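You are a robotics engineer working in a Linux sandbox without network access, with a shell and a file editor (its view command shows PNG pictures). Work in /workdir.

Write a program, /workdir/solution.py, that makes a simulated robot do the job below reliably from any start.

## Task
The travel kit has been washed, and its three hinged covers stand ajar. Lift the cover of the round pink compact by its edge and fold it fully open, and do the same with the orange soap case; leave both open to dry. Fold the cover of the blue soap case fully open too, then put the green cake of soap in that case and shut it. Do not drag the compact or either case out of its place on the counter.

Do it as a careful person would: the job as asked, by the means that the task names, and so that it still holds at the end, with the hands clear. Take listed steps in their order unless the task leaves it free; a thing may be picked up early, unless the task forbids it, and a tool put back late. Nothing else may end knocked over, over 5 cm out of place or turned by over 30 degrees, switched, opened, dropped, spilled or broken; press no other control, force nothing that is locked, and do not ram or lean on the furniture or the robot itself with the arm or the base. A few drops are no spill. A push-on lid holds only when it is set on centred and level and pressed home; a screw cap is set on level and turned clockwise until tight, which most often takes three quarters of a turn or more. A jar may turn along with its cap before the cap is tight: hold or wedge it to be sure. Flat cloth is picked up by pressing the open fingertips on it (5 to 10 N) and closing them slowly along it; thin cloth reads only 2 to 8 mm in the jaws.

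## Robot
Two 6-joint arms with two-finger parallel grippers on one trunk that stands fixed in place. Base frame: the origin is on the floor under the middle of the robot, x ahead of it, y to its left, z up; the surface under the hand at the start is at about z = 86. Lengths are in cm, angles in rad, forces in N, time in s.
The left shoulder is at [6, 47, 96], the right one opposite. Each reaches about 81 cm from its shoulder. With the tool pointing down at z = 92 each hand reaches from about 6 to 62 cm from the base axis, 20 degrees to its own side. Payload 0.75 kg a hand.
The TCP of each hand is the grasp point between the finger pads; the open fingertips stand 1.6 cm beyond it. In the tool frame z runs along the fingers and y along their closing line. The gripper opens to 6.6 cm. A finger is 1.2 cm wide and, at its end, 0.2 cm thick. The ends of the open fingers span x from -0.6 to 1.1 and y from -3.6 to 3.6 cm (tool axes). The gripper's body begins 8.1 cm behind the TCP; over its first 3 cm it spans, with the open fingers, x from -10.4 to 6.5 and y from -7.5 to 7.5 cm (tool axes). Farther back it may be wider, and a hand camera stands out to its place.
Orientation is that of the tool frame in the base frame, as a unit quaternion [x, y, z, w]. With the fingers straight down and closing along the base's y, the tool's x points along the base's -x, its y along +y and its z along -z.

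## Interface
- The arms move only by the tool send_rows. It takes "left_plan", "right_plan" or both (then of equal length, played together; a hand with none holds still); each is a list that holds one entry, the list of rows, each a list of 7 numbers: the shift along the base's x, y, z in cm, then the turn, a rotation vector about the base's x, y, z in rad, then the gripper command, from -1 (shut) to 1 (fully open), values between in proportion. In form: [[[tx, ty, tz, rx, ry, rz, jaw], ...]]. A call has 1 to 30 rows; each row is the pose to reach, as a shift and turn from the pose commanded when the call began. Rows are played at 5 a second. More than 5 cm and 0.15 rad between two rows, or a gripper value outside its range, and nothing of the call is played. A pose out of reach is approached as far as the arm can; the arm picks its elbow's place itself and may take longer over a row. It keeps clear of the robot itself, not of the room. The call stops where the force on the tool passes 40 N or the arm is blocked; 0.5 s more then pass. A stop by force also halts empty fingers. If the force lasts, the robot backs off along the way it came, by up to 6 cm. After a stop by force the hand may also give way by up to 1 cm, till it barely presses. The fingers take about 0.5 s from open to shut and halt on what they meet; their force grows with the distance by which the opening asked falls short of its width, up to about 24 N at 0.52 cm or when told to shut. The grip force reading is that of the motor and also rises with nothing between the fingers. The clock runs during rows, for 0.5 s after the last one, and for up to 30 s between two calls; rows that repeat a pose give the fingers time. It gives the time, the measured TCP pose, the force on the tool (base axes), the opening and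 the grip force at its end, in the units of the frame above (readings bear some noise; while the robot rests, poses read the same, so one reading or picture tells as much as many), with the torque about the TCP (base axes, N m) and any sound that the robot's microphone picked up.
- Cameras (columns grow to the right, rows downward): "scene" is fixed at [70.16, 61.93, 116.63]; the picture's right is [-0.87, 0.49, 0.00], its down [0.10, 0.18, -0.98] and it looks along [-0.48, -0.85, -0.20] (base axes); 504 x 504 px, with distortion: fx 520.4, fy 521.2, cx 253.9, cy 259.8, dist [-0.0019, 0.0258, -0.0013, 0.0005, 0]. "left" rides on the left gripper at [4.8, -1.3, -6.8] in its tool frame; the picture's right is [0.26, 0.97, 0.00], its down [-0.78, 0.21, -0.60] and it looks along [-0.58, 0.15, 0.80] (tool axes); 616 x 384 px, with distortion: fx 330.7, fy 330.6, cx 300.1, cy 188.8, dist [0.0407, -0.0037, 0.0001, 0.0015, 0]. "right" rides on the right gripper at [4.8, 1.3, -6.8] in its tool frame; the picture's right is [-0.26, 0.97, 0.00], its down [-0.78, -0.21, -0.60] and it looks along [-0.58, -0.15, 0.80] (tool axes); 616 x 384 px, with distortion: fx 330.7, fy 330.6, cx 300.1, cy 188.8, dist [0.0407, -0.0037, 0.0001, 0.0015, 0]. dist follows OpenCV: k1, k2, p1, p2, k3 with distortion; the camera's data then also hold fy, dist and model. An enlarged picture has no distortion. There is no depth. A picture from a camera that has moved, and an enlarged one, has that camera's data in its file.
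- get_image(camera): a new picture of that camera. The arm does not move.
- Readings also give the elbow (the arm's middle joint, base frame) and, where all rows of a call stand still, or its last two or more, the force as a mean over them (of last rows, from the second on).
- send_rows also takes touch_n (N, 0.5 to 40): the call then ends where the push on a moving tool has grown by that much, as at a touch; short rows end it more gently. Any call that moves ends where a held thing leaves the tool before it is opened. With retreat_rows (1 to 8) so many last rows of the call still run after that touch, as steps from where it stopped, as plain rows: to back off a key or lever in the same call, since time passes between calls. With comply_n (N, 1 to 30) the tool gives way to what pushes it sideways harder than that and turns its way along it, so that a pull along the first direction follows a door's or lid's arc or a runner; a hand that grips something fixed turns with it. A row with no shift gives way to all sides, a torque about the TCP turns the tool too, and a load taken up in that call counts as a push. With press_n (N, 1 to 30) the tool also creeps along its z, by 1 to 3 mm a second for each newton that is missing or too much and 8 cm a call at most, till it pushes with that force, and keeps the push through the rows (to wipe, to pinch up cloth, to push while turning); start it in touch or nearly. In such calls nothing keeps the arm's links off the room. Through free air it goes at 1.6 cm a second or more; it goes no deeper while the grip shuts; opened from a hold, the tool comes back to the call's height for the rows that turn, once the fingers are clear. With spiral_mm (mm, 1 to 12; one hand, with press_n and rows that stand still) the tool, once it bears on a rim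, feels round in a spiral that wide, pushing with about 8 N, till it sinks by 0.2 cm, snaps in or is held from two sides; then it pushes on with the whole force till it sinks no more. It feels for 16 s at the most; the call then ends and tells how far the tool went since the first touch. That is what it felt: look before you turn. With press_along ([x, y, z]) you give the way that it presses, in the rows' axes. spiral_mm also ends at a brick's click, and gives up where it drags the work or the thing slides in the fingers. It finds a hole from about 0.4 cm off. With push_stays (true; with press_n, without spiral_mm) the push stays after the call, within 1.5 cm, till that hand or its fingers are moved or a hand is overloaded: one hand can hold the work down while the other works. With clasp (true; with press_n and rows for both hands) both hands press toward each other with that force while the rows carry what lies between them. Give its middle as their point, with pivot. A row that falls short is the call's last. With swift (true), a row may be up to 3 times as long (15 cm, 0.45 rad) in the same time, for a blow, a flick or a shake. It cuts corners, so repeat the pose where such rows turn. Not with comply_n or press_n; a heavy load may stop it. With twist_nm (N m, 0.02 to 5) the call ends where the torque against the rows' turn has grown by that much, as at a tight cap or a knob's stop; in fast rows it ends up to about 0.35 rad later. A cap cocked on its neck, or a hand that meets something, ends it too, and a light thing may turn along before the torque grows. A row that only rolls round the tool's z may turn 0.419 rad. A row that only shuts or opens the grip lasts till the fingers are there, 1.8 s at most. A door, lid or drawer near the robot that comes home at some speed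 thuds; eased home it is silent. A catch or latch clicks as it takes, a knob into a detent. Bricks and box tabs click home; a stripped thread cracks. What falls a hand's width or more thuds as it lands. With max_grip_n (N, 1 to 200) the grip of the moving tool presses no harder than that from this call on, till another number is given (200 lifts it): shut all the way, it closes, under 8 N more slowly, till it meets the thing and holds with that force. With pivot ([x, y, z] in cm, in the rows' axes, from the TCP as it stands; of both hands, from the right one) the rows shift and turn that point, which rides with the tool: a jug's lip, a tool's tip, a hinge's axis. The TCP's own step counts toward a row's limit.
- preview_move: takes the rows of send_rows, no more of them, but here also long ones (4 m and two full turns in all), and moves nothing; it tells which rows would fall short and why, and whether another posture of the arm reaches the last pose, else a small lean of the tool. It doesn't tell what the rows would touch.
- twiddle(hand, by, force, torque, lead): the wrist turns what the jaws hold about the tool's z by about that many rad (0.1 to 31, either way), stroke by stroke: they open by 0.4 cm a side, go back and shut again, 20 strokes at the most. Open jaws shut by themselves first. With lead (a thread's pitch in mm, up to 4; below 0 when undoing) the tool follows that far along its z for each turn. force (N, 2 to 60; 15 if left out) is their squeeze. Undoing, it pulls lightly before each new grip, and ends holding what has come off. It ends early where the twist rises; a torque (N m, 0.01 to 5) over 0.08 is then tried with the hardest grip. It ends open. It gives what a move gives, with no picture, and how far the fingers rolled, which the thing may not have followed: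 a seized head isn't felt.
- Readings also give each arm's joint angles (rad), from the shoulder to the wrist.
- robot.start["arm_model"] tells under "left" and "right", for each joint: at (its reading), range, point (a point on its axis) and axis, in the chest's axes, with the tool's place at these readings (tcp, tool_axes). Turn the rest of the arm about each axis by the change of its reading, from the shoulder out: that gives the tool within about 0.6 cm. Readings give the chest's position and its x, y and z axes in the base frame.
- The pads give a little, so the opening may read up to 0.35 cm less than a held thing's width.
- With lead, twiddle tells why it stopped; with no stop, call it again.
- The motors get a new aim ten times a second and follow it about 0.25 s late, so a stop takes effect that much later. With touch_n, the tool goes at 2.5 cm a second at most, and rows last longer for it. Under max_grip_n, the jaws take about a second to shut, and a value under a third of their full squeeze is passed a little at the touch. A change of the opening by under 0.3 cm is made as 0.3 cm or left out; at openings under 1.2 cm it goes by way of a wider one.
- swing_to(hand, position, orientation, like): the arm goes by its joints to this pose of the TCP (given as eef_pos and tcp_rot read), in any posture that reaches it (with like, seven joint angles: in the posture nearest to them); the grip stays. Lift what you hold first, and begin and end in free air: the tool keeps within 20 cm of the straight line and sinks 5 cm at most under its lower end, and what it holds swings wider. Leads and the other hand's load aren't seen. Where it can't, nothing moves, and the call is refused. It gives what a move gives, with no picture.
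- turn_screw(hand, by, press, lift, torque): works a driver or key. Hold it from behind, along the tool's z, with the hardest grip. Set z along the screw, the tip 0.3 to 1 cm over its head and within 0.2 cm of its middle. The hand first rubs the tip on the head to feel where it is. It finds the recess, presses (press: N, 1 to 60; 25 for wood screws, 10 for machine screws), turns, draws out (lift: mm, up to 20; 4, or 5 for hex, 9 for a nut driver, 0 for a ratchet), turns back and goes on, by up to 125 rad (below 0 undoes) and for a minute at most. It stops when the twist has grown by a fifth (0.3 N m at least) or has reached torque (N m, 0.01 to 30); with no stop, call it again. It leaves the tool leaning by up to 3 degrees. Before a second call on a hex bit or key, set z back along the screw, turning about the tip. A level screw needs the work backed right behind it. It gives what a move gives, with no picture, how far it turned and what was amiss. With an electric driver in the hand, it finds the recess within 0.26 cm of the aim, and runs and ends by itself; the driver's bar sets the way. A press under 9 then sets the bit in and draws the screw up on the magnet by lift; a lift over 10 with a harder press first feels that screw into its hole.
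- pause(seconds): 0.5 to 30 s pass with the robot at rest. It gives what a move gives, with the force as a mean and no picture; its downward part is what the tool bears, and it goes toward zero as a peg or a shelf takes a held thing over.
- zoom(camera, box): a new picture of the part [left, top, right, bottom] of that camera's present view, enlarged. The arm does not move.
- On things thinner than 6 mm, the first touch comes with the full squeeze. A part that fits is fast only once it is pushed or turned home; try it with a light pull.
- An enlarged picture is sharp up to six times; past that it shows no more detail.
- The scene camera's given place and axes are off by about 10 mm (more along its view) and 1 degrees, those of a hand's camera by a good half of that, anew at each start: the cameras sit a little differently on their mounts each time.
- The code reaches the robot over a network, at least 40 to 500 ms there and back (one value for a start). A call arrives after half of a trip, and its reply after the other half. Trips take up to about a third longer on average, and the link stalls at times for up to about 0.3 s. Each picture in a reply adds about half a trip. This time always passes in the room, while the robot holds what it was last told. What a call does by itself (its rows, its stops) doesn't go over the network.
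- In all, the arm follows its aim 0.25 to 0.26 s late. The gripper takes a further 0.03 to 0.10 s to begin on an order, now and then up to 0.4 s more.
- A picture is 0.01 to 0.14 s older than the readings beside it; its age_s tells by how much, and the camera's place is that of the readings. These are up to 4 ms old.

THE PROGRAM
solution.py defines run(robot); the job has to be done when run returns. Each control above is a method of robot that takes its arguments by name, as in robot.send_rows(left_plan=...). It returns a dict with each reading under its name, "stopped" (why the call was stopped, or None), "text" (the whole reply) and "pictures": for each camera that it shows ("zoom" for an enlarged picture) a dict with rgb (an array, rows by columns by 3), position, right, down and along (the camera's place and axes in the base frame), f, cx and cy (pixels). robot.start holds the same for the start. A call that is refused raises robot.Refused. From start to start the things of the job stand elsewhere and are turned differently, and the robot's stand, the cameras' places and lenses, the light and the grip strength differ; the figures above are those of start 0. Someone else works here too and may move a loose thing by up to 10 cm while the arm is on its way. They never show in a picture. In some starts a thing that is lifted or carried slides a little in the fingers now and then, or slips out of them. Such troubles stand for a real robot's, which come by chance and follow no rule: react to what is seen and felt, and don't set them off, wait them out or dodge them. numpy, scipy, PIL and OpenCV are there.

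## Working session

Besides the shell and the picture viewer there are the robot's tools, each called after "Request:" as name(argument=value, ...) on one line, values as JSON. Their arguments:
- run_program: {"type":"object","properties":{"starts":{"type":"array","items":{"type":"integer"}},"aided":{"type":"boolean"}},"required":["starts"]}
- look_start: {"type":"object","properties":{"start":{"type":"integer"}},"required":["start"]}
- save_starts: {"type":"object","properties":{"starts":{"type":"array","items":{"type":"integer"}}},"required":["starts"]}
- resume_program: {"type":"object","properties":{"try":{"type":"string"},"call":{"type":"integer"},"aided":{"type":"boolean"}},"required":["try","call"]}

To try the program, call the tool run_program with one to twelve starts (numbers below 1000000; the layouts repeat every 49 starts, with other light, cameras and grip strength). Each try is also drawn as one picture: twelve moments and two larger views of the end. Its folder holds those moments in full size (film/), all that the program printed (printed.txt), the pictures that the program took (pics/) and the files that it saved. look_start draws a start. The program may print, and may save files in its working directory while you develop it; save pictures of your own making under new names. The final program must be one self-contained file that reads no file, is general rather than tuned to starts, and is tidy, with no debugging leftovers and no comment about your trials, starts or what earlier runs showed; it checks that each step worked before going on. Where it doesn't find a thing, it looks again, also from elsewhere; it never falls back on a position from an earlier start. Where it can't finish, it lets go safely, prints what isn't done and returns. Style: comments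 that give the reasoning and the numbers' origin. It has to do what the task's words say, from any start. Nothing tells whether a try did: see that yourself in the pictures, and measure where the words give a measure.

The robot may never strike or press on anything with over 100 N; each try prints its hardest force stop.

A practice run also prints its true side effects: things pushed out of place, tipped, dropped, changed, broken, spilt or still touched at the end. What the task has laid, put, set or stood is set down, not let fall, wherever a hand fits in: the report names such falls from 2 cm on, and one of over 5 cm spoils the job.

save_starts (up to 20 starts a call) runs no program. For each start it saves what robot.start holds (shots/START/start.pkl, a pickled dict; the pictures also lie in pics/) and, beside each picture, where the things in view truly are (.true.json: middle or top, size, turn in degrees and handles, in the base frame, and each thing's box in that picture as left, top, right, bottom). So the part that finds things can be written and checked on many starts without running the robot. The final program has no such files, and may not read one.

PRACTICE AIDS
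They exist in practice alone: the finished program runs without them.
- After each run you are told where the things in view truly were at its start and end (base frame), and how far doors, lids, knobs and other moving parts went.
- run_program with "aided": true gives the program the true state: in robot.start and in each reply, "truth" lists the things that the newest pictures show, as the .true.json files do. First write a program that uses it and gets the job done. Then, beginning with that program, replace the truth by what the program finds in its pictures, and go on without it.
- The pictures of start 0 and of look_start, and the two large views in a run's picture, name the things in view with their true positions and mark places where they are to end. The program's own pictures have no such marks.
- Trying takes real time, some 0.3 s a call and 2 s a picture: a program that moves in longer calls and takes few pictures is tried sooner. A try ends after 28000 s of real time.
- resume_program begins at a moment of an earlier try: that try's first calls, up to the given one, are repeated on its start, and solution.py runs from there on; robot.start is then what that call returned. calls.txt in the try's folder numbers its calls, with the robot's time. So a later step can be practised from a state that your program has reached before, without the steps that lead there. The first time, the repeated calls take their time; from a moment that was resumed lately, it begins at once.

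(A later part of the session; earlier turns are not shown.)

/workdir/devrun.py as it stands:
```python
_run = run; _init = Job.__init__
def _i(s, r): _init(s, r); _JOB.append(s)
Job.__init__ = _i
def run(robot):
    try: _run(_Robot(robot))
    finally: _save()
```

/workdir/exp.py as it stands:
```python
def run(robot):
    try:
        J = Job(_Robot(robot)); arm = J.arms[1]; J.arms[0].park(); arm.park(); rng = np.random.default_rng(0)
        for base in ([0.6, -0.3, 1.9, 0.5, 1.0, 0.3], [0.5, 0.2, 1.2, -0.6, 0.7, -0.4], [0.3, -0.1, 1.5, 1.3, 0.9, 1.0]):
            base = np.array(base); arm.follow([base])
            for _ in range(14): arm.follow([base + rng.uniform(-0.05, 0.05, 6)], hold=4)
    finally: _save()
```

Request:
run_program(starts=[2,11,17,20,29,33,43,48], aided=true)

```text
start 2: the program ran to its end; ended at 390 s after 194 calls; force stops 0; side effects: none; picture: runs/030_start2/film.png
truly, at the start (base frame, cm): compact lid middle [51.2, 0.0, 90.0], turned to 50.0 degrees (shut 0.0, open 125.0); soap case lid middle [61.1, 14.2, 91.5], turned to 29.8 degrees (shut 0.0, open 130.0); soap case lid middle [40.4, 33.0, 91.5], turned to 29.8 degrees (shut 0.0, open 130.0); cake of soap middle [35.9, 13.0, 87.3], turned 31.0 degrees; soap case middle [61.5, 14.8, 87.6], turned 145.0 degrees; silver bangle middle [57.6, -63.0, 86.6], turned 0.0 degrees; folded glasses middle [56.6, -47.0, 88.1], turned -85.0 degrees; soap case middle [39.7, 33.0, 87.6], turned -90.0 degrees; soaking bowl middle [56.9, -85.0, 90.0], turned -90.0 degrees; cleaner start button middle [67.3, -70.0, 88.6], slid to -0.0 (shut 0.0, open 0.3); tank lid middle [76.8, -63.0, 98.1], turned to -0.0 degrees (shut 0.0, open 105.0); ultrasonic cleaner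 middle [75.4, -63.0, 91.7], turned -90.0 degrees; sponge middle [45.0, -100.0, 87.6]; press stud middle [51.6, 41.5, 86.7], turned -96.0 degrees; powder compact middle [49.7, 0.0, 86.5], turned -90.0 degrees; press stud middle [51.5, 44.2, 86.7], turned -100.0 degrees
truly, at the end (base frame, cm): compact lid middle [55.4, -0.3, 89.8], turned to 125.0 degrees (shut 0.0, open 125.0); soap case lid middle [60.3, 14.9, 89.8], turned to -0.0 degrees (shut 0.0, open 130.0); soap case lid middle [45.5, 33.0, 91.6], turned to 130.0 degrees (shut 0.0, open 130.0); cake of soap middle [60.2, 14.9, 87.7], turned -29.0 degrees; soap case middle [60.3, 14.9, 87.6], turned 150.0 degrees; soap case middle [39.5, 32.9, 87.6], turned -89.0 degrees; press stud middle [51.8, 46.8, 86.7], turned -88.0 degrees; tailor chalk middle [49.9, 55.9, 86.3], turned 20.0 degrees; press stud middle [54.2, 46.9, 86.7], turned -99.0 degrees; stud tray middle [53.9, 43.0, 86.7], turned -90.0 degrees; folded glasses middle [56.6, -47.0, 88.1], turned -85.0 degrees; bobbin middle [58.9, 58.0, 86.6], turned 0.0 degrees; silver bangle middle [57.6, -63.0, 86.6], turned 0.0 degrees; measuring jug middle [59.5, -25.0, 93.2], turned -60.0 degrees
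truly, parts that move: compact lid turns from 0 (shut) to 125 (open) degrees: 50 at the start, 49.9 to 125 on the way, 125 at the end; soap case lid turns from 0 (shut) to 130 (open) degrees: 29.8 at the start, 29.8 to 29.8 on the way, 29.8 at the end; soap case lid turns from 0 (shut) to 130 (open) degrees: 29.8 at the start, 29.8 to 130 on the way, 130 at the end; cleaner start button slides from 0 (shut) to 3 (open) mm: -0 at the start, -0 to -0 on the way, -0 at the end; tank lid turns from 0 (shut) to 105 (open) degrees: -0 at the start, -0 to -0 on the way, -0 at the end; press ram slides from 0 (shut) to 38 (open) mm: 0 at the start, 0 to 0 on the way, 0 at the end; peg jaw turns from 0 (shut) to 22 (open) degrees: -0 at the start, -0 to -0 on the way, -0 at the end; platform top drawer slides from 0 (shut) to 346 (open) mm: 0 at the start, 0 to 0 on the way, 0 at the end

start 11: the program ran to its end; ended at 465 s after 227 calls; force stops 0; side effects: none; picture: runs/030_start11/film.png
truly, at the start (base frame, cm): compact lid middle [44.3, -25.0, 90.0], turned to 50.0 degrees (shut 0.0, open 125.0); soap case lid middle [44.3, 3.5, 91.5], turned to 29.8 degrees (shut 0.0, open 130.0); soap case lid middle [33.5, 8.0, 91.5], turned to 29.8 degrees (shut 0.0, open 130.0); cake of soap middle [34.2, -8.9, 87.3], turned -86.0 degrees; soap case middle [43.7, 3.2, 87.6], turned -65.0 degrees; soap case middle [32.8, 8.0, 87.6], turned -90.0 degrees; powder compact middle [42.8, -25.0, 86.5], turned -90.0 degrees; press stud middle [56.6, 16.5, 86.7], turned -96.0 degrees; press stud middle [56.5, 19.2, 86.7], turned -100.0 degrees; press stud middle [56.8, 21.8, 86.7], turned -88.0 degrees; press stud middle [59.1, 16.6, 86.7], turned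 -91.0 degrees; stud tray middle [58.9, 18.0, 86.7], turned -90.0 degrees; press stud middle [59.1, 19.4, 86.7], turned -100.0 degrees; press stud middle [59.2, 21.9, 86.7], turned -99.0 degrees; tailor chalk middle [54.9, 30.9, 86.3], turned 20.0 degrees; dosing cup middle [62.7, -34.0, 89.0], turned 0.0 degrees
truly, at the end (base frame, cm): compact lid middle [48.4, -24.6, 89.8], turned to 125.0 degrees (shut 0.0, open 125.0); soap case lid middle [43.8, 2.7, 89.8], turned to -0.0 degrees (shut 0.0, open 130.0); soap case lid middle [38.6, 8.2, 91.6], turned to 130.0 degrees (shut 0.0, open 130.0); cake of soap middle [44.3, 2.9, 87.7], turned -66.0 degrees; soap case middle [43.8, 2.7, 87.6], turned -67.0 degrees; measuring jug middle [52.6, -50.0, 93.2], turned -60.0 degrees; powder compact middle [42.7, -25.0, 86.5], turned -86.0 degrees; tailor chalk middle [54.9, 30.9, 86.3], turned 20.0 degrees; folded glasses middle [49.7, -72.0, 88.1], turned -85.0 degrees
truly, parts that move: compact lid turns from 0 (shut) to 125 (open) degrees: 50 at the start, 49.9 to 125 on the way, 125 at the end; soap case lid turns from 0 (shut) to 130 (open) degrees: 29.8 at the start, 29.8 to 29.8 on the way, 29.8 at the end; soap case lid turns from 0 (shut) to 130 (open) degrees: 29.8 at the start, 29.8 to 29.8 on the way, 29.8 at the end; platform top drawer slides from 0 (shut) to 346 (open) mm: 0 at the start, 0 to 0 on the way, 0 at the end; platform third drawer slides from 0 (shut) to 346 (open) mm: 0 at the start, 0 to 0 on the way, 0 at the end; soap case lid turns from 0 (shut) to 130 (open) degrees: 29.8 at the start, 29.8 to 29.8 on the way, 29.8 at the end; soap case lid turns from 0 (shut) to 130 (open) degrees: 50.9 at the start, 50.9 to 61.6 on the way, 61.5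 at the end; soap case lid turns from 0 (shut) to 130 (open) degrees: 100.8 at the start, 100.8 to 111.1 on the way, 111.1 at the end

start 17: the program ran to its end; ended at 442 s after 220 calls; force stops 0; side effects: none; picture: runs/030_start17/film.png
truly, at the start (base frame, cm): compact lid middle [46.5, -9.0, 90.0], turned to 50.0 degrees (shut 0.0, open 125.0); soap case lid middle [40.7, 10.1, 91.5], turned to 29.8 degrees (shut 0.0, open 130.0); soap case lid middle [35.7, 24.0, 91.5], turned to 29.8 degrees (shut 0.0, open 130.0); cake of soap middle [30.3, 7.3, 87.3], turned 89.0 degrees; soap case middle [41.4, 10.0, 87.6], turned 81.0 degrees; soap case middle [35.0, 24.0, 87.6], turned -90.0 degrees; powder compact middle [45.0, -9.0, 86.5], turned -90.0 degrees; press stud middle [51.6, 26.5, 86.7], turned -96.0 degrees; press stud middle [51.5, 29.2, 86.7], turned -100.0 degrees; press stud middle [51.8, 31.8, 86.7], turned -88.0 degrees; press stud middle [54.1, 26.6, 86.7], turned -91.0 degrees; stud tray middle [53.9, 28.0, 86.7], turned -90.0 degrees; press stud middle [54.1, 29.4, 86.7], turned -100.0 degrees; press stud middle [54.2, 31.9, 86.7], turned -99.0 degrees; tailor chalk middle [49.9, 40.9, 86.3], turned 20.0 degrees; measuring jug middle [54.9, -34.1, 93.2], turned -60.0 degrees
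truly, at the end (base frame, cm): compact lid middle [50.7, -8.5, 89.8], turned to 125.0 degrees (shut 0.0, open 125.0); soap case lid middle [41.2, 9.5, 89.8], turned to -0.0 degrees (shut 0.0, open 130.0); soap case lid middle [40.9, 23.9, 91.6], turned to 130.0 degrees (shut 0.0, open 130.0); cake of soap middle [41.3, 9.6, 87.7], turned 85.0 degrees; soap case middle [41.2, 9.5, 87.6], turned 84.0 degrees; thread spool middle [50.9, 49.0, 88.6], turned 0.0 degrees; tailor chalk middle [49.9, 40.9, 86.3], turned 20.0 degrees; soap case middle [34.9, 23.9, 87.6], turned -90.0 degrees; folded glasses middle [51.9, -56.0, 88.1], turned -85.0 degrees; measuring jug middle [54.9, -34.1, 93.2], turned -60.0 degrees; bobbin middle [58.9, 43.0, 86.6], turned 0.0 degrees; stud tray middle [53.9, 28.0, 86.7], turned -90.0 degrees
truly, parts that move: compact lid turns from 0 (shut) to 125 (open) degrees: 50 at the start, 49.9 to 125 on the way, 125 at the end; soap case lid turns from 0 (shut) to 130 (open) degrees: 29.8 at the start, 29.8 to 29.8 on the way, 29.8 at the end; soap case lid turns from 0 (shut) to 130 (open) degrees: 29.8 at the start, 29.8 to 29.8 on the way, 29.8 at the end; platform top drawer slides from 0 (shut) to 346 (open) mm: 0 at the start, 0 to 0 on the way, 0 at the end; press lever turns from 0 (shut) to 38 (open) degrees: -0 at the start, -0 to -0 on the way, -0 at the end; press ram slides from 0 (shut) to 38 (open) mm: 0 at the start, 0 to 0 on the way, 0 at the end; soap case lid turns from 0 (shut) to 130 (open) degrees: 29.8 at the start, 29.8 to 29.8 on the way, 29.8 at the end; soap case lid turns from 0 (shut) to 130 (open) degrees: 50.9 at the start, 50.9 to 50.9 on the way, 50.9 at the end

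start 20: the program ran to its end; ended at 352 s after 183 calls; force stops 0; side effects: none; picture: runs/030_start20/film.png
truly, at the start (base frame, cm): compact lid middle [52.0, -20.0, 90.0], turned to 50.0 degrees (shut 0.0, open 125.0); soap case lid middle [52.1, -8.6, 91.5], turned to 29.8 degrees (shut 0.0, open 130.0); soap case lid middle [41.2, 13.0, 91.5], turned to 29.8 degrees (shut 0.0, open 130.0); cake of soap middle [39.4, -12.9, 87.3], turned -43.0 degrees; soap case middle [52.6, -8.1, 87.6], turned 131.0 degrees; soap case middle [40.5, 13.0, 87.6], turned -90.0 degrees; press stud middle [51.6, 21.5, 86.7], turned -96.0 degrees; press stud middle [51.5, 24.2, 86.7], turned -100.0 degrees; press stud middle [54.1, 21.6, 86.7], turned -91.0 degrees; powder compact middle [50.5, -20.0, 86.5], turned -90.0 degrees; stud tray middle [53.9, 23.0, 86.7], turned -90.0 degrees; press stud middle [51.8, 26.8, 86.7], turned -88.0 degrees; press stud middle [54.1, 24.4, 86.7], turned -100.0 degrees; press stud middle [54.2, 26.9, 86.7], turned -99.0 degrees; press lever middle [67.7, 14.0, 114.3], turned to -0.0 degrees (shut 0.0, open 38.0); tailor chalk middle [49.9, 35.9, 86.3], turned 20.0 degrees
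truly, at the end (base frame, cm): compact lid middle [56.2, -19.5, 89.8], turned to 125.0 degrees (shut 0.0, open 125.0); soap case lid middle [51.6, -7.7, 89.8], turned to -0.0 degrees (shut 0.0, open 130.0); soap case lid middle [46.3, 13.0, 91.6], turned to 130.0 degrees (shut 0.0, open 130.0); cake of soap middle [51.5, -7.7, 87.7], turned -42.0 degrees; soap case middle [51.6, -7.7, 87.6], turned 137.0 degrees; thread spool middle [50.9, 44.0, 88.6], turned 0.0 degrees; thimble middle [48.9, 50.0, 87.1], turned 0.0 degrees; tailor chalk middle [49.9, 35.9, 86.3], turned 20.0 degrees; measuring jug middle [60.3, -45.0, 93.2], turned -60.0 degrees; leather tab middle [51.9, 60.0, 86.2], turned -86.0 degrees; thread spool middle [58.9, 45.0, 88.6], turned 0.0 degrees; press stud middle [51.8, 26.8, 86.7], turned -88.0 degrees; bobbin middle [58.9, 38.0, 86.6], turned 0.0 degrees; press stud middle [51.5, 24.2, 86.7], turned -100.0 degrees; press stud middle [54.2, 26.9, 86.7], turned -99.0 degrees; folded glasses middle [57.4, -67.0, 88.1], turned -85.0 degrees
truly, parts that move: compact lid turns from 0 (shut) to 125 (open) degrees: 50 at the start, 49.9 to 125 on the way, 125 at the end; soap case lid turns from 0 (shut) to 130 (open) degrees: 29.8 at the start, 29.8 to 29.8 on the way, 29.8 at the end; soap case lid turns from 0 (shut) to 130 (open) degrees: 29.8 at the start, 29.8 to 130 on the way, 130 at the end; press lever turns from 0 (shut) to 38 (open) degrees: -0 at the start, -0 to -0 on the way, -0 at the end; platform top drawer slides from 0 (shut) to 346 (open) mm: 0 at the start, 0 to 0 on the way, 0 at the end; soap case lid turns from 0 (shut) to 130 (open) degrees: 50.1 at the start, 50.1 to 83.1 on the way, 83.1 at the end; soap case lid turns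 from 0 (shut) to 130 (open) degrees: 115.1 at the start, 115.1 to 130 on the way, 130 at the end; press ram slides from 0 (shut) to 38 (open) mm: 0 at the start, 0 to 0 on the way, 0 at the end

start 29: the program ran to its end; ended at 448 s after 221 calls; force stops 0; side effects: soap case was pushed out of place; soap case is still touched; picture: runs/030_start29/film.png
truly, at the start (base frame, cm): compact lid middle [50.5, -20.0, 90.0], turned to 50.0 degrees (shut 0.0, open 125.0); soap case lid middle [50.9, 5.3, 91.5], turned to 29.8 degrees (shut 0.0, open 130.0); soap case lid middle [39.7, 13.0, 91.5], turned to 29.8 degrees (shut 0.0, open 130.0); cake of soap middle [36.8, -11.1, 87.3], turned -128.0 degrees; soap case middle [50.6, 4.6, 87.6], turned -21.0 degrees; soap case middle [39.0, 13.0, 87.6], turned -90.0 degrees; folded glasses middle [55.9, -67.0, 88.1], turned -85.0 degrees; press stud middle [51.6, 21.5, 86.7], turned -96.0 degrees; press stud middle [51.5, 24.2, 86.7], turned -100.0 degrees; press stud middle [51.8, 26.8, 86.7], turned -88.0 degrees; press stud middle [54.1, 21.6, 86.7], turned -91.0 degrees; stud tray middle [53.9, 23.0, 86.7], turned -90.0 degrees; press stud middle [54.1, 24.4, 86.7], turned -100.0 degrees; press stud middle [54.2, 26.9, 86.7], turned -99.0 degrees; silver bangle middle [56.9, -83.0, 86.6], turned 0.0 degrees; thread spool middle [50.9, 44.0, 88.6], turned 0.0 degrees
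truly, at the end (base frame, cm): compact lid middle [54.7, -19.7, 89.8], turned to 125.0 degrees (shut 0.0, open 125.0); soap case lid middle [28.6, 53.0, 115.5], turned to 130.0 degrees (shut 0.0, open 130.0); soap case lid middle [43.2, 17.0, 92.5], turned to 103.6 degrees (shut 0.0, open 130.0); cake of soap middle [27.8, 46.9, 111.8], turned 1.0 degrees; soap case middle [27.2, 46.8, 112.0], turned 1.0 degrees; measuring jug middle [58.8, -45.0, 93.2], turned -60.0 degrees; soap case middle [38.6, 15.8, 87.6], turned -76.0 degrees; press stud middle [54.2, 26.9, 86.7], turned -99.0 degrees; folded glasses middle [55.9, -67.0, 88.1], turned -85.0 degrees; press stud middle [54.1, 24.4, 86.7], turned -100.0 degrees; powder compact middle [49.0, -19.9, 86.5], turned -87.0 degrees; press stud middle [51.6, 21.5, 86.7], turned -96.0 degrees
truly, parts that move: compact lid turns from 0 (shut) to 125 (open) degrees: 50 at the start, 49.9 to 125 on the way, 125 at the end; soap case lid turns from 0 (shut) to 130 (open) degrees: 29.8 at the start, 29.8 to 29.8 on the way, 29.8 at the end; soap case lid turns from 0 (shut) to 130 (open) degrees: 29.8 at the start, 29.8 to 29.8 on the way, 29.8 at the end; cleaner start button slides from 0 (shut) to 3 (open) mm: -0 at the start, -0 to -0 on the way, -0 at the end; platform top drawer slides from 0 (shut) to 346 (open) mm: 0 at the start, 0 to 0 on the way, 0 at the end; peg jaw turns from 0 (shut) to 22 (open) degrees: -0 at the start, -0 to -0 on the way, -0 at the end; press ram slides from 0 (shut) to 38 (open) mm: 0 at the start, 0 to 0 on the way, 0 at the end; soap case lid turns from 0 (shut) to 130 (open) degrees: 29.8 at the start, 29.8 to 29.8 on the way, 29.8 at the end
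Stopped: no hand can take the soap to the blue case. Not done: putting the soap in, shutting the blue case, checking the open covers.

start 33: the program ran to its end; ended at 436 s after 213 calls; force stops 0; side effects: none; picture: runs/030_start33/film.png
truly, at the start (base frame, cm): compact lid middle [51.0, -20.0, 90.0], turned to 50.0 degrees (shut 0.0, open 125.0); soap case lid middle [56.3, -8.4, 91.5], turned to 29.8 degrees (shut 0.0, open 130.0); soap case lid middle [40.2, 13.0, 91.5], turned to 29.8 degrees (shut 0.0, open 130.0); cake of soap middle [31.5, -13.2, 87.3], turned -12.0 degrees; soap case middle [57.0, -8.6, 87.6], turned 72.0 degrees; soap case middle [39.5, 13.0, 87.6], turned -90.0 degrees; powder compact middle [49.5, -20.0, 86.5], turned -90.0 degrees; press stud middle [51.6, 21.5, 86.7], turned -96.0 degrees; measuring jug middle [59.4, -45.0, 93.2], turned -60.0 degrees; press stud middle [51.5, 24.2, 86.7], turned -100.0 degrees; press stud middle [54.1, 21.6, 86.7], turned -91.0 degrees; stud tray middle [53.9, 23.0, 86.7], turned -90.0 degrees; press stud middle [51.8, 26.8, 86.7], turned -88.0 degrees; press stud middle [54.1, 24.4, 86.7], turned -100.0 degrees; press stud middle [54.2, 26.9, 86.7], turned -99.0 degrees; dosing cup middle [69.4, -29.0, 89.0], turned 0.0 degrees
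truly, at the end (base frame, cm): compact lid middle [53.7, -20.0, 89.8], turned to 124.9 degrees (shut 0.0, open 125.0); soap case lid middle [55.4, -9.3, 89.8], turned to -0.0 degrees (shut 0.0, open 130.0); soap case lid middle [45.2, 13.0, 91.6], turned to 130.0 degrees (shut 0.0, open 130.0); cake of soap middle [55.2, -9.3, 87.7], turned 68.0 degrees; soap case middle [55.4, -9.3, 87.6], turned 69.0 degrees; measuring jug middle [59.4, -45.0, 93.2], turned -60.0 degrees; press stud middle [51.8, 26.8, 86.7], turned -88.0 degrees; folded glasses middle [56.4, -67.0, 88.1], turned -85.0 degrees; press stud middle [51.5, 24.2, 86.7], turned -100.0 degrees; press stud middle [54.2, 26.9, 86.7], turned -99.0 degrees; powder compact middle [48.0, -20.2, 86.5], turned -87.0 degrees; press stud middle [54.1, 24.4, 86.7], turned -100.0 degrees
truly, parts that move: compact lid turns from 0 (shut) to 125 (open) degrees: 50 at the start, 49.9 to 125 on the way, 124.9 at the end; soap case lid turns from 0 (shut) to 130 (open) degrees: 29.8 at the start, 29.8 to 29.8 on the way, 29.8 at the end; soap case lid turns from 0 (shut) to 130 (open) degrees: 29.8 at the start, 29.8 to 130 on the way, 130 at the end; press lever turns from 0 (shut) to 38 (open) degrees: -0 at the start, -0 to -0 on the way, -0 at the end; platform top drawer slides from 0 (shut) to 346 (open) mm: 0 at the start, 0 to 0 on the way, 0 at the end; peg jaw turns from 0 (shut) to 22 (open) degrees: -0 at the start, -0 to -0 on the way, -0 at the end; platform third drawer slides from 0 (shut) to 346 (open) mm: 0 at the start, 0 to 0 on the way, 0 at the end; soap case lid turns from 0 (shut) to 130 (open) degrees: 50.5 at the start, 50.5 to 50.5 on the way, 50.5 at the end

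start 43: the program ran to its end; ended at 400 s after 198 calls; force stops 0; side effects: none; picture: runs/030_start43/film.png
truly, at the start (base frame, cm): compact lid middle [46.5, -9.2, 90.0], turned to 50.0 degrees (shut 0.0, open 125.0); soap case lid middle [52.3, 12.7, 91.5], turned to 29.8 degrees (shut 0.0, open 130.0); soap case lid middle [35.7, 23.8, 91.5], turned to 29.8 degrees (shut 0.0, open 130.0); cake of soap middle [34.9, 7.7, 87.3], turned -89.0 degrees; soap case middle [52.9, 12.4, 87.6], turned 65.0 degrees; soap case middle [35.0, 23.8, 87.6], turned -90.0 degrees; powder compact middle [45.0, -9.2, 86.5], turned -90.0 degrees; press stud middle [51.6, 26.5, 86.7], turned -96.0 degrees; press stud middle [51.5, 29.2, 86.7], turned -100.0 degrees; press stud middle [54.1, 26.6, 86.7], turned -91.0 degrees; press stud middle [51.8, 31.8, 86.7], turned -88.0 degrees; stud tray middle [53.9, 28.0, 86.7], turned -90.0 degrees; press stud middle [54.1, 29.4, 86.7], turned -100.0 degrees; press stud middle [54.2, 31.9, 86.7], turned -99.0 degrees; press lever middle [67.7, 19.0, 114.3], turned to -0.0 degrees (shut 0.0, open 38.0); measuring jug middle [54.9, -34.3, 93.2], turned -60.0 degrees
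truly, at the end (base frame, cm): compact lid middle [49.7, -11.2, 89.8], turned to 124.7 degrees (shut 0.0, open 125.0); soap case lid middle [52.6, 13.2, 89.8], turned to -0.0 degrees (shut 0.0, open 130.0); soap case lid middle [41.0, 23.9, 91.6], turned to 130.0 degrees (shut 0.0, open 130.0); cake of soap middle [52.9, 13.0, 87.7], turned -110.0 degrees; soap case middle [52.5, 13.2, 87.6], turned 68.0 degrees; thread spool middle [50.9, 49.0, 88.6], turned 0.0 degrees; tailor chalk middle [49.9, 40.9, 86.3], turned 20.0 degrees; soap case middle [34.9, 23.9, 87.6], turned -90.0 degrees; folded glasses middle [51.9, -56.2, 88.1], turned -85.0 degrees; measuring jug middle [54.9, -34.3, 93.2], turned -60.0 degrees; press stud middle [51.8, 31.8, 86.7], turned -88.0 degrees; press stud middle [51.5, 29.2, 86.7], turned -100.0 degrees; press stud middle [54.2, 31.9, 86.7], turned -99.0 degrees; press stud middle [51.6, 26.5, 86.7], turned -96.0 degrees; bobbin middle [58.9, 43.0, 86.6], turned 0.0 degrees; press stud middle [54.1, 29.4, 86.7], turned -100.0 degrees
truly, parts that move: compact lid turns from 0 (shut) to 125 (open) degrees: 50 at the start, 49.9 to 125 on the way, 124.7 at the end; soap case lid turns from 0 (shut) to 130 (open) degrees: 29.8 at the start, 29.8 to 54.9 on the way, 54.9 at the end; soap case lid turns from 0 (shut) to 130 (open) degrees: 29.8 at the start, 29.8 to 29.8 on the way, 29.8 at the end; press lever turns from 0 (shut) to 38 (open) degrees: -0 at the start, -0 to -0 on the way, -0 at the end; platform top drawer slides from 0 (shut) to 346 (open) mm: 0 at the start, 0 to 0 on the way, 0 at the end; peg jaw turns from 0 (shut) to 22 (open) degrees: -0 at the start, -0 to -0 on the way, -0 at the end; peg jaw turns from 0 (shut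) to 22 (open) degrees: -0 at the start, -0 to -0 on the way, -0 at the end; platform third drawer slides from 0 (shut) to 346 (open) mm: 0 at the start, 0 to 0 on the way, 0 at the end

start 48: the program ran to its end; ended at 459 s after 229 calls; force stops 0; side effects: none; picture: runs/030_start48/film.png
truly, at the start (base frame, cm): compact lid middle [53.1, -10.0, 90.0], turned to 50.0 degrees (shut 0.0, open 125.0); soap case lid middle [57.5, 10.4, 91.5], turned to 29.8 degrees (shut 0.0, open 130.0); soap case lid middle [42.3, 23.0, 91.5], turned to 29.8 degrees (shut 0.0, open 130.0); cake of soap middle [40.9, -6.7, 87.3], turned -109.0 degrees; soap case middle [58.2, 10.1, 87.6], turned 69.0 degrees; folded glasses middle [58.5, -57.0, 88.1], turned -85.0 degrees; silver bangle middle [59.5, -73.0, 86.6], turned 0.0 degrees; soap case middle [41.6, 23.0, 87.6], turned -90.0 degrees; cleaner start button middle [67.3, -80.0, 88.6], slid to -0.0 (shut 0.0, open 0.3); soaking bowl middle [56.9, -95.0, 90.0], turned -90.0 degrees; press stud middle [51.6, 31.5, 86.7], turned -96.0 degrees; press stud middle [51.5, 34.2, 86.7], turned -100.0 degrees; press stud middle [54.1, 31.6, 86.7], turned -91.0 degrees; press lever middle [67.7, 24.0, 114.3], turned to -0.0 degrees (shut 0.0, open 38.0); stud tray middle [53.9, 33.0, 86.7], turned -90.0 degrees; press stud middle [51.8, 36.8, 86.7], turned -88.0 degrees
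truly, at the end (base frame, cm): compact lid middle [56.4, -12.8, 89.8], turned to 125.0 degrees (shut 0.0, open 125.0); soap case lid middle [58.6, 9.6, 89.8], turned to -0.0 degrees (shut 0.0, open 130.0); soap case lid middle [47.4, 23.0, 91.6], turned to 130.0 degrees (shut 0.0, open 130.0); cake of soap middle [59.1, 9.7, 87.7], turned -110.0 degrees; soap case middle [58.6, 9.6, 87.6], turned 74.0 degrees; tailor chalk middle [49.9, 45.9, 86.3], turned 20.0 degrees; press stud middle [51.8, 36.8, 86.7], turned -88.0 degrees; press stud middle [51.5, 34.2, 86.7], turned -100.0 degrees; soap case middle [41.4, 23.1, 87.6], turned -90.0 degrees; press stud middle [54.2, 36.9, 86.7], turned -99.0 degrees; press stud middle [51.6, 31.5, 86.7], turned -96.0 degrees; press stud middle [54.1, 34.4, 86.7], turned -100.0 degrees; stud tray middle [53.9, 33.0, 86.7], turned -90.0 degrees; press stud middle [54.1, 31.6, 86.7], turned -91.0 degrees; folded glasses middle [58.5, -57.0, 88.1], turned -85.0 degrees; bobbin middle [58.9, 48.0, 86.6], turned 0.0 degrees
truly, parts that move: compact lid turns from 0 (shut) to 125 (open) degrees: 50 at the start, 49.9 to 125 on the way, 125 at the end; soap case lid turns from 0 (shut) to 130 (open) degrees: 29.8 at the start, 29.8 to 29.8 on the way, 29.8 at the end; soap case lid turns from 0 (shut) to 130 (open) degrees: 29.8 at the start, 29.8 to 130 on the way, 130 at the end; cleaner start button slides from 0 (shut) to 3 (open) mm: -0 at the start, -0 to -0 on the way, -0 at the end; press lever turns from 0 (shut) to 38 (open) degrees: -0 at the start, -0 to -0 on the way, -0 at the end; peg jaw turns from 0 (shut) to 22 (open) degrees: -0 at the start, -0 to -0 on the way, -0 at the end; peg jaw turns from 0 (shut) to 22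 (open) degrees: -0 at the start, -0 to -0 on the way, -0 at the end; peg jaw turns from 0 (shut) to 22 (open) degrees: -0 at the start, -0 to -0 on the way, -0 at the end
```

```bash
cd /workdir && python3 sm.py 030 | cut -c1-130; grep -h "^sunk" runs/030*/dev.log | tr '\n' ' ' | sed 's/sunk //g'
```

```text
030_start2 8 plans
   #22 comp l 0 1 1 68 a50>125 d0.1 y-4 ez14
   #44 oran l 0 -1 1 6 a30>60 d0.1 y0 ez6
   #64 oran l 3 -1 1 6 a60>130 d0.1 y1 ez6
   #84 blue l 1 -1 -1 57 a30>67 d0.4 y-2 ez13
   #103 blue l 5 -1 -1 47 a67>130 d0.8 y7 ez14
   #122 soap l 0.28 direct a130>129 d0.1 y0 soap@[-0.1, 0.0, 87.7, -179.0, 0.0] <soap in case 0.47 0.000>
   #147 blue l 114 62 0 6.6 0 a129>54 d0.0 y0
   #160 blue l 60 57 180 0 0 a54>130 d27.5 y121 el2
030_start11 10 plans
   #24 comp r 0 -1 -1 50 a50>125 d0.1 y4 ez7
   #44 oran l 0 -1 1 6 a30>62 d0.1 y0 ez8
   #65 oran l 3 1 1 0 a62>111 d0.3 y0 ez8
   #85 blue r 1 -1 1 69 a30>72 d0.6 y-2 ez12
   #107 blue r 4 -1 -1 56 a72>130 d0.3 y1 ez14
   #126 soap r 0.92 direct a130>130 d0.3 y-1 soap@[0.5, 0.2, 87.7, 1.0, 0.0] <soap in case 0.48 0.000>
   #148 blue l 258 51 0 6.6 0 a130>58 d0.0 y0
   #162 blue r 54 66 200 0 0 a58>-0 d0.0 y0 LOST2 el2
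   #190 comp r 0 1 -1 32 a125>125 d0.0 y0 LOST2
   #206 oran l 3 1 1 6 a111>130 d0.1 y0 ez9
030_start17 9 plans
   #24 comp r 0 -1 -1 62 a50>125 d0.1 y6 ez11
   #45 oran l 0 -1 1 12 a30>61 d0.1 y0 ez5
   #65 oran l 3 1 1 0 a61>130 d0.2 y0 TILT6 ez5
   #84 soap l 0.26 26 8 a30>30 d0.0 y0 soap@[-15.6, -2.5, 87.3, 39.0, 0.0]
   #106 blue r 2 1 1 86 a30>66 d0.1 y3 ez15
   #129 blue r 6 1 1 82 a66>130 d0.7 y0 TILT4 ez16
   #151 soap l 0.21 direct a130>130 d0.0 y0 soap@[0.1, 0.1, 87.7, 1.0, 0.0] <soap in case 0.48 0.000>
   #179 blue l 108 51 0 6.6 0 a130>54 d0.0 y0
   #191 blue l 84 35 20 0 0 a54>130 d16.1 y-174
030_start20 8 plans
   #24 comp r 0 -1 -1 62 a50>125 d0.1 y4 ez10
   #44 oran l 0 -1 1 12 a30>60 d0.1 y0 ez8
   #64 oran l 3 1 1 0 a60>130 d0.1 y0 TILT4 ez9
   #83 blue l 1 -1 -1 61 a30>67 d0.3 y-1 ez17
   #102 blue l 5 -1 -1 54 a67>130 d0.8 y7 ez17
   #121 soap l 1.13 direct a130>130 d0.0 y0 soap@[-0.1, 0.0, 87.7, -179.0, 0.0] <soap in case 0.45 0.000>
   #145 blue r 120 62 200 6.6 0 a130>57 d0.0 y0
   #157 blue r 204 57 180 0 0 a57>130 d23.6 y133
030_start29 8 plans
   #23 comp r 0 -1 -1 56 a50>125 d0.1 y3 ez10
   #43 oran l 0 -1 1 12 a30>59 d0.1 y0 ez8
   #63 oran l 3 -1 1 6 a59>103 d0.3 y0 ez8
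   #83 blue r 0 1 1 0 a30>63 d0.2 y0 ez16
   #105 blue l 6 1 1 33 a63>105 d1.3 y-2 ez5
   #126 blue l 4 1 -1 56 a105>130 d0.1 y-1 ez13
   #155 soap r 0.02 34 -8 a130>130 d0.0 y0 soap@[-15.7, -13.2, 87.3, -66.0, 0.0]
   #179 soap l 1.68 direct a130>104 d15.1 y-52 TILT17 soap@[-10.8, 31.1, 111.8, 77.0, 25.0] LOST4 <soap in case 0.00 0.000> <Stopp
030_start33 8 plans
   #41 comp r 0 -1 -1 56 a50>125 d0.1 y3 ez10
   #62 oran l 0 -1 1 6 a30>61 d0.1 y0 ez8
   #83 oran l 3 1 1 0 a61>130 d0.2 y0 TILT5 ez9
   #103 blue r 1 1 1 65 a30>69 d0.2 y2 ez14
   #124 blue r 6 1 1 54 a69>130 d0.9 y-5 ez13
   #143 soap r 0.32 direct a130>130 d0.2 y0 soap@[-0.1, 0.0, 87.7, -1.0, 0.0] <soap in case 0.47 0.000>
   #169 blue r 204 57 180 6.6 0 a130>55 d0.0 y0
   #182 blue r 270 43 -20 0 0 a55>130 d27.6 y-159
030_start43 8 plans
   #24 comp r 0 -1 -1 62 a50>125 d0.1 y5 ez11
   #46 oran l 0 -1 1 6 a30>62 d0.1 y0 ez6
   #69 oran l 3 -1 1 6 a62>130 d0.1 y0 ez6
   #89 blue r 2 1 1 94 a30>70 d0.1 y3 ez19
   #111 blue l 6 -1 -1 124 a70>130 d0.8 y-2 TILT4 ez13
   #132 soap l 0.86 direct a130>130 d0.3 y2 soap@[0.4, -0.2, 87.7, -179.0, 0.0] <soap in case 0.48 0.000>
   #157 blue l 240 57 20 0 0 a130>57 d0.0 y0
   #170 blue l 198 51 0 0 0 a57>130 d20.6 y-158
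030_start48 10 plans
   #23 comp r 0 -1 -1 62 a50>125 d0.0 y4 ez13
   #44 oran l 0 -1 1 6 a30>61 d0.1 y0 ez7
   #65 oran l 3 1 1 0 a61>130 d0.1 y0 ez7
   #85 blue r 2 1 1 98 a30>66 d0.3 y1 ez21
   #106 blue r 6 1 1 117 a66>130 d0.9 y1 TILT6 ez21
   #127 soap r 0.12 42 -4 a130>130 d0.0 y0 soap@[-15.6, -10.7, 87.3, -180.0, 0.0] LOST1 el1
   #142 soap r 0.23 42 0 a130>130 d0.0 y0 soap@[-17.2, -9.3, 87.3, -161.0, 0.0]
   #166 soap l 2.63 direct a130>130 d0.4 y3 soap@[0.5, 0.1, 87.7, -184.0, 0.0] <soap in case 0.47 0.000>
   #189 blue l 186 62 -20 6.6 0 a130>54 d0.0 y0
   #201 blue l 186 57 180 0 0 a54>130 d21.9 y-164
-0.00 0.20 0.35 0.38 0.30 0.10 -0.12 0.12 0.22 0.16 0.07 0.03 0.05 0.16 0.28 -0.09 -0.18 0.21 0.30 0.33 0.06 -0.20 -0.25 -0.16 -0.00 -0.14 0.17 -0.15 -0.05 0.05 0.20 -0.07 -0.12 0.01 -0.00 0.02 0.36 -0.08 -0.04 -0.01 0.11 0.30 
```

```bash
cd /workdir; ls; wc -l src/*.py; cat build.sh; ls runs | tail -20
```

```text
ba.py
ba2.py
build.sh
calib_fing.py
calib_shape.py
clutter.py
col.py
dev.py
devrun.py
ed.py
exp.py
exp_full.py
exp_var.py
fing.pkl
fing.py
geo.py
hist.py
kin.py
lay.py
layouts.pkl
lg.py
lib0.py
meas.pkl
mont.py
pics
plot.py
reach.py
runs
search.py
search2.py
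search3.py
shape.pkl
shots
sm.py
solution.py
src
start0
summ.py
t1.py
t2.py
t3.py
t4.py
t5.py
t6.py
t7.py
t8.py
tc.py
tcol.py
tcontact.py
tcov.py
tcov2.py
tfam.py
tfind.py
tfind2.py
tforce.py
tj.py
tk.py
tlag.py
top.py
tpath.py
tplan.py
tq.py
tshut.py
tshut2.py
tsoap.py
tsoap2.py
tstroke.py
tv.py
twhy.py
v
vis0.py
  154 src/10_base.py
  138 src/20_things.py
  254 src/30_vision.py
  210 src/40_world.py
  225 src/50_arm.py
   42 src/55_plan.py
   96 src/60_open.py
  137 src/62_soap.py
   61 src/64_shut.py
  273 src/70_job.py
 1590 total
#!/bin/bash
# ./build.sh exp [run call] : core + hooks + exp.py (+ state of that run at that call); ./build.sh dev : core + hooks ; ./build.sh : final
cd /workdir
case "$1" in
exp) cat src/*.py dev.py exp.py > solution.py
  [ -n "$2" ] && python3 -c "
import pickle,base64;print('_CALL=$3;_STATE=%r'%base64.b64encode(pickle.load(open('runs/$2/snap.pkl','rb'))[$3]))" >> solution.py;;
dev) cat src/*.py dev.py devrun.py > solution.py;;
*) cat src/*.py > solution.py;;
esac
python3 -m py_compile solution.py && rm -rf __pycache__
023_start9
024_start8
025_start8
026_start8
027_start8
028_start10
028_start11
028_start12
028_start2
028_start7
028_start8
029_start3
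030_start11
030_start17
030_start2
030_start20
030_start29
030_start33
030_start43
030_start48
```

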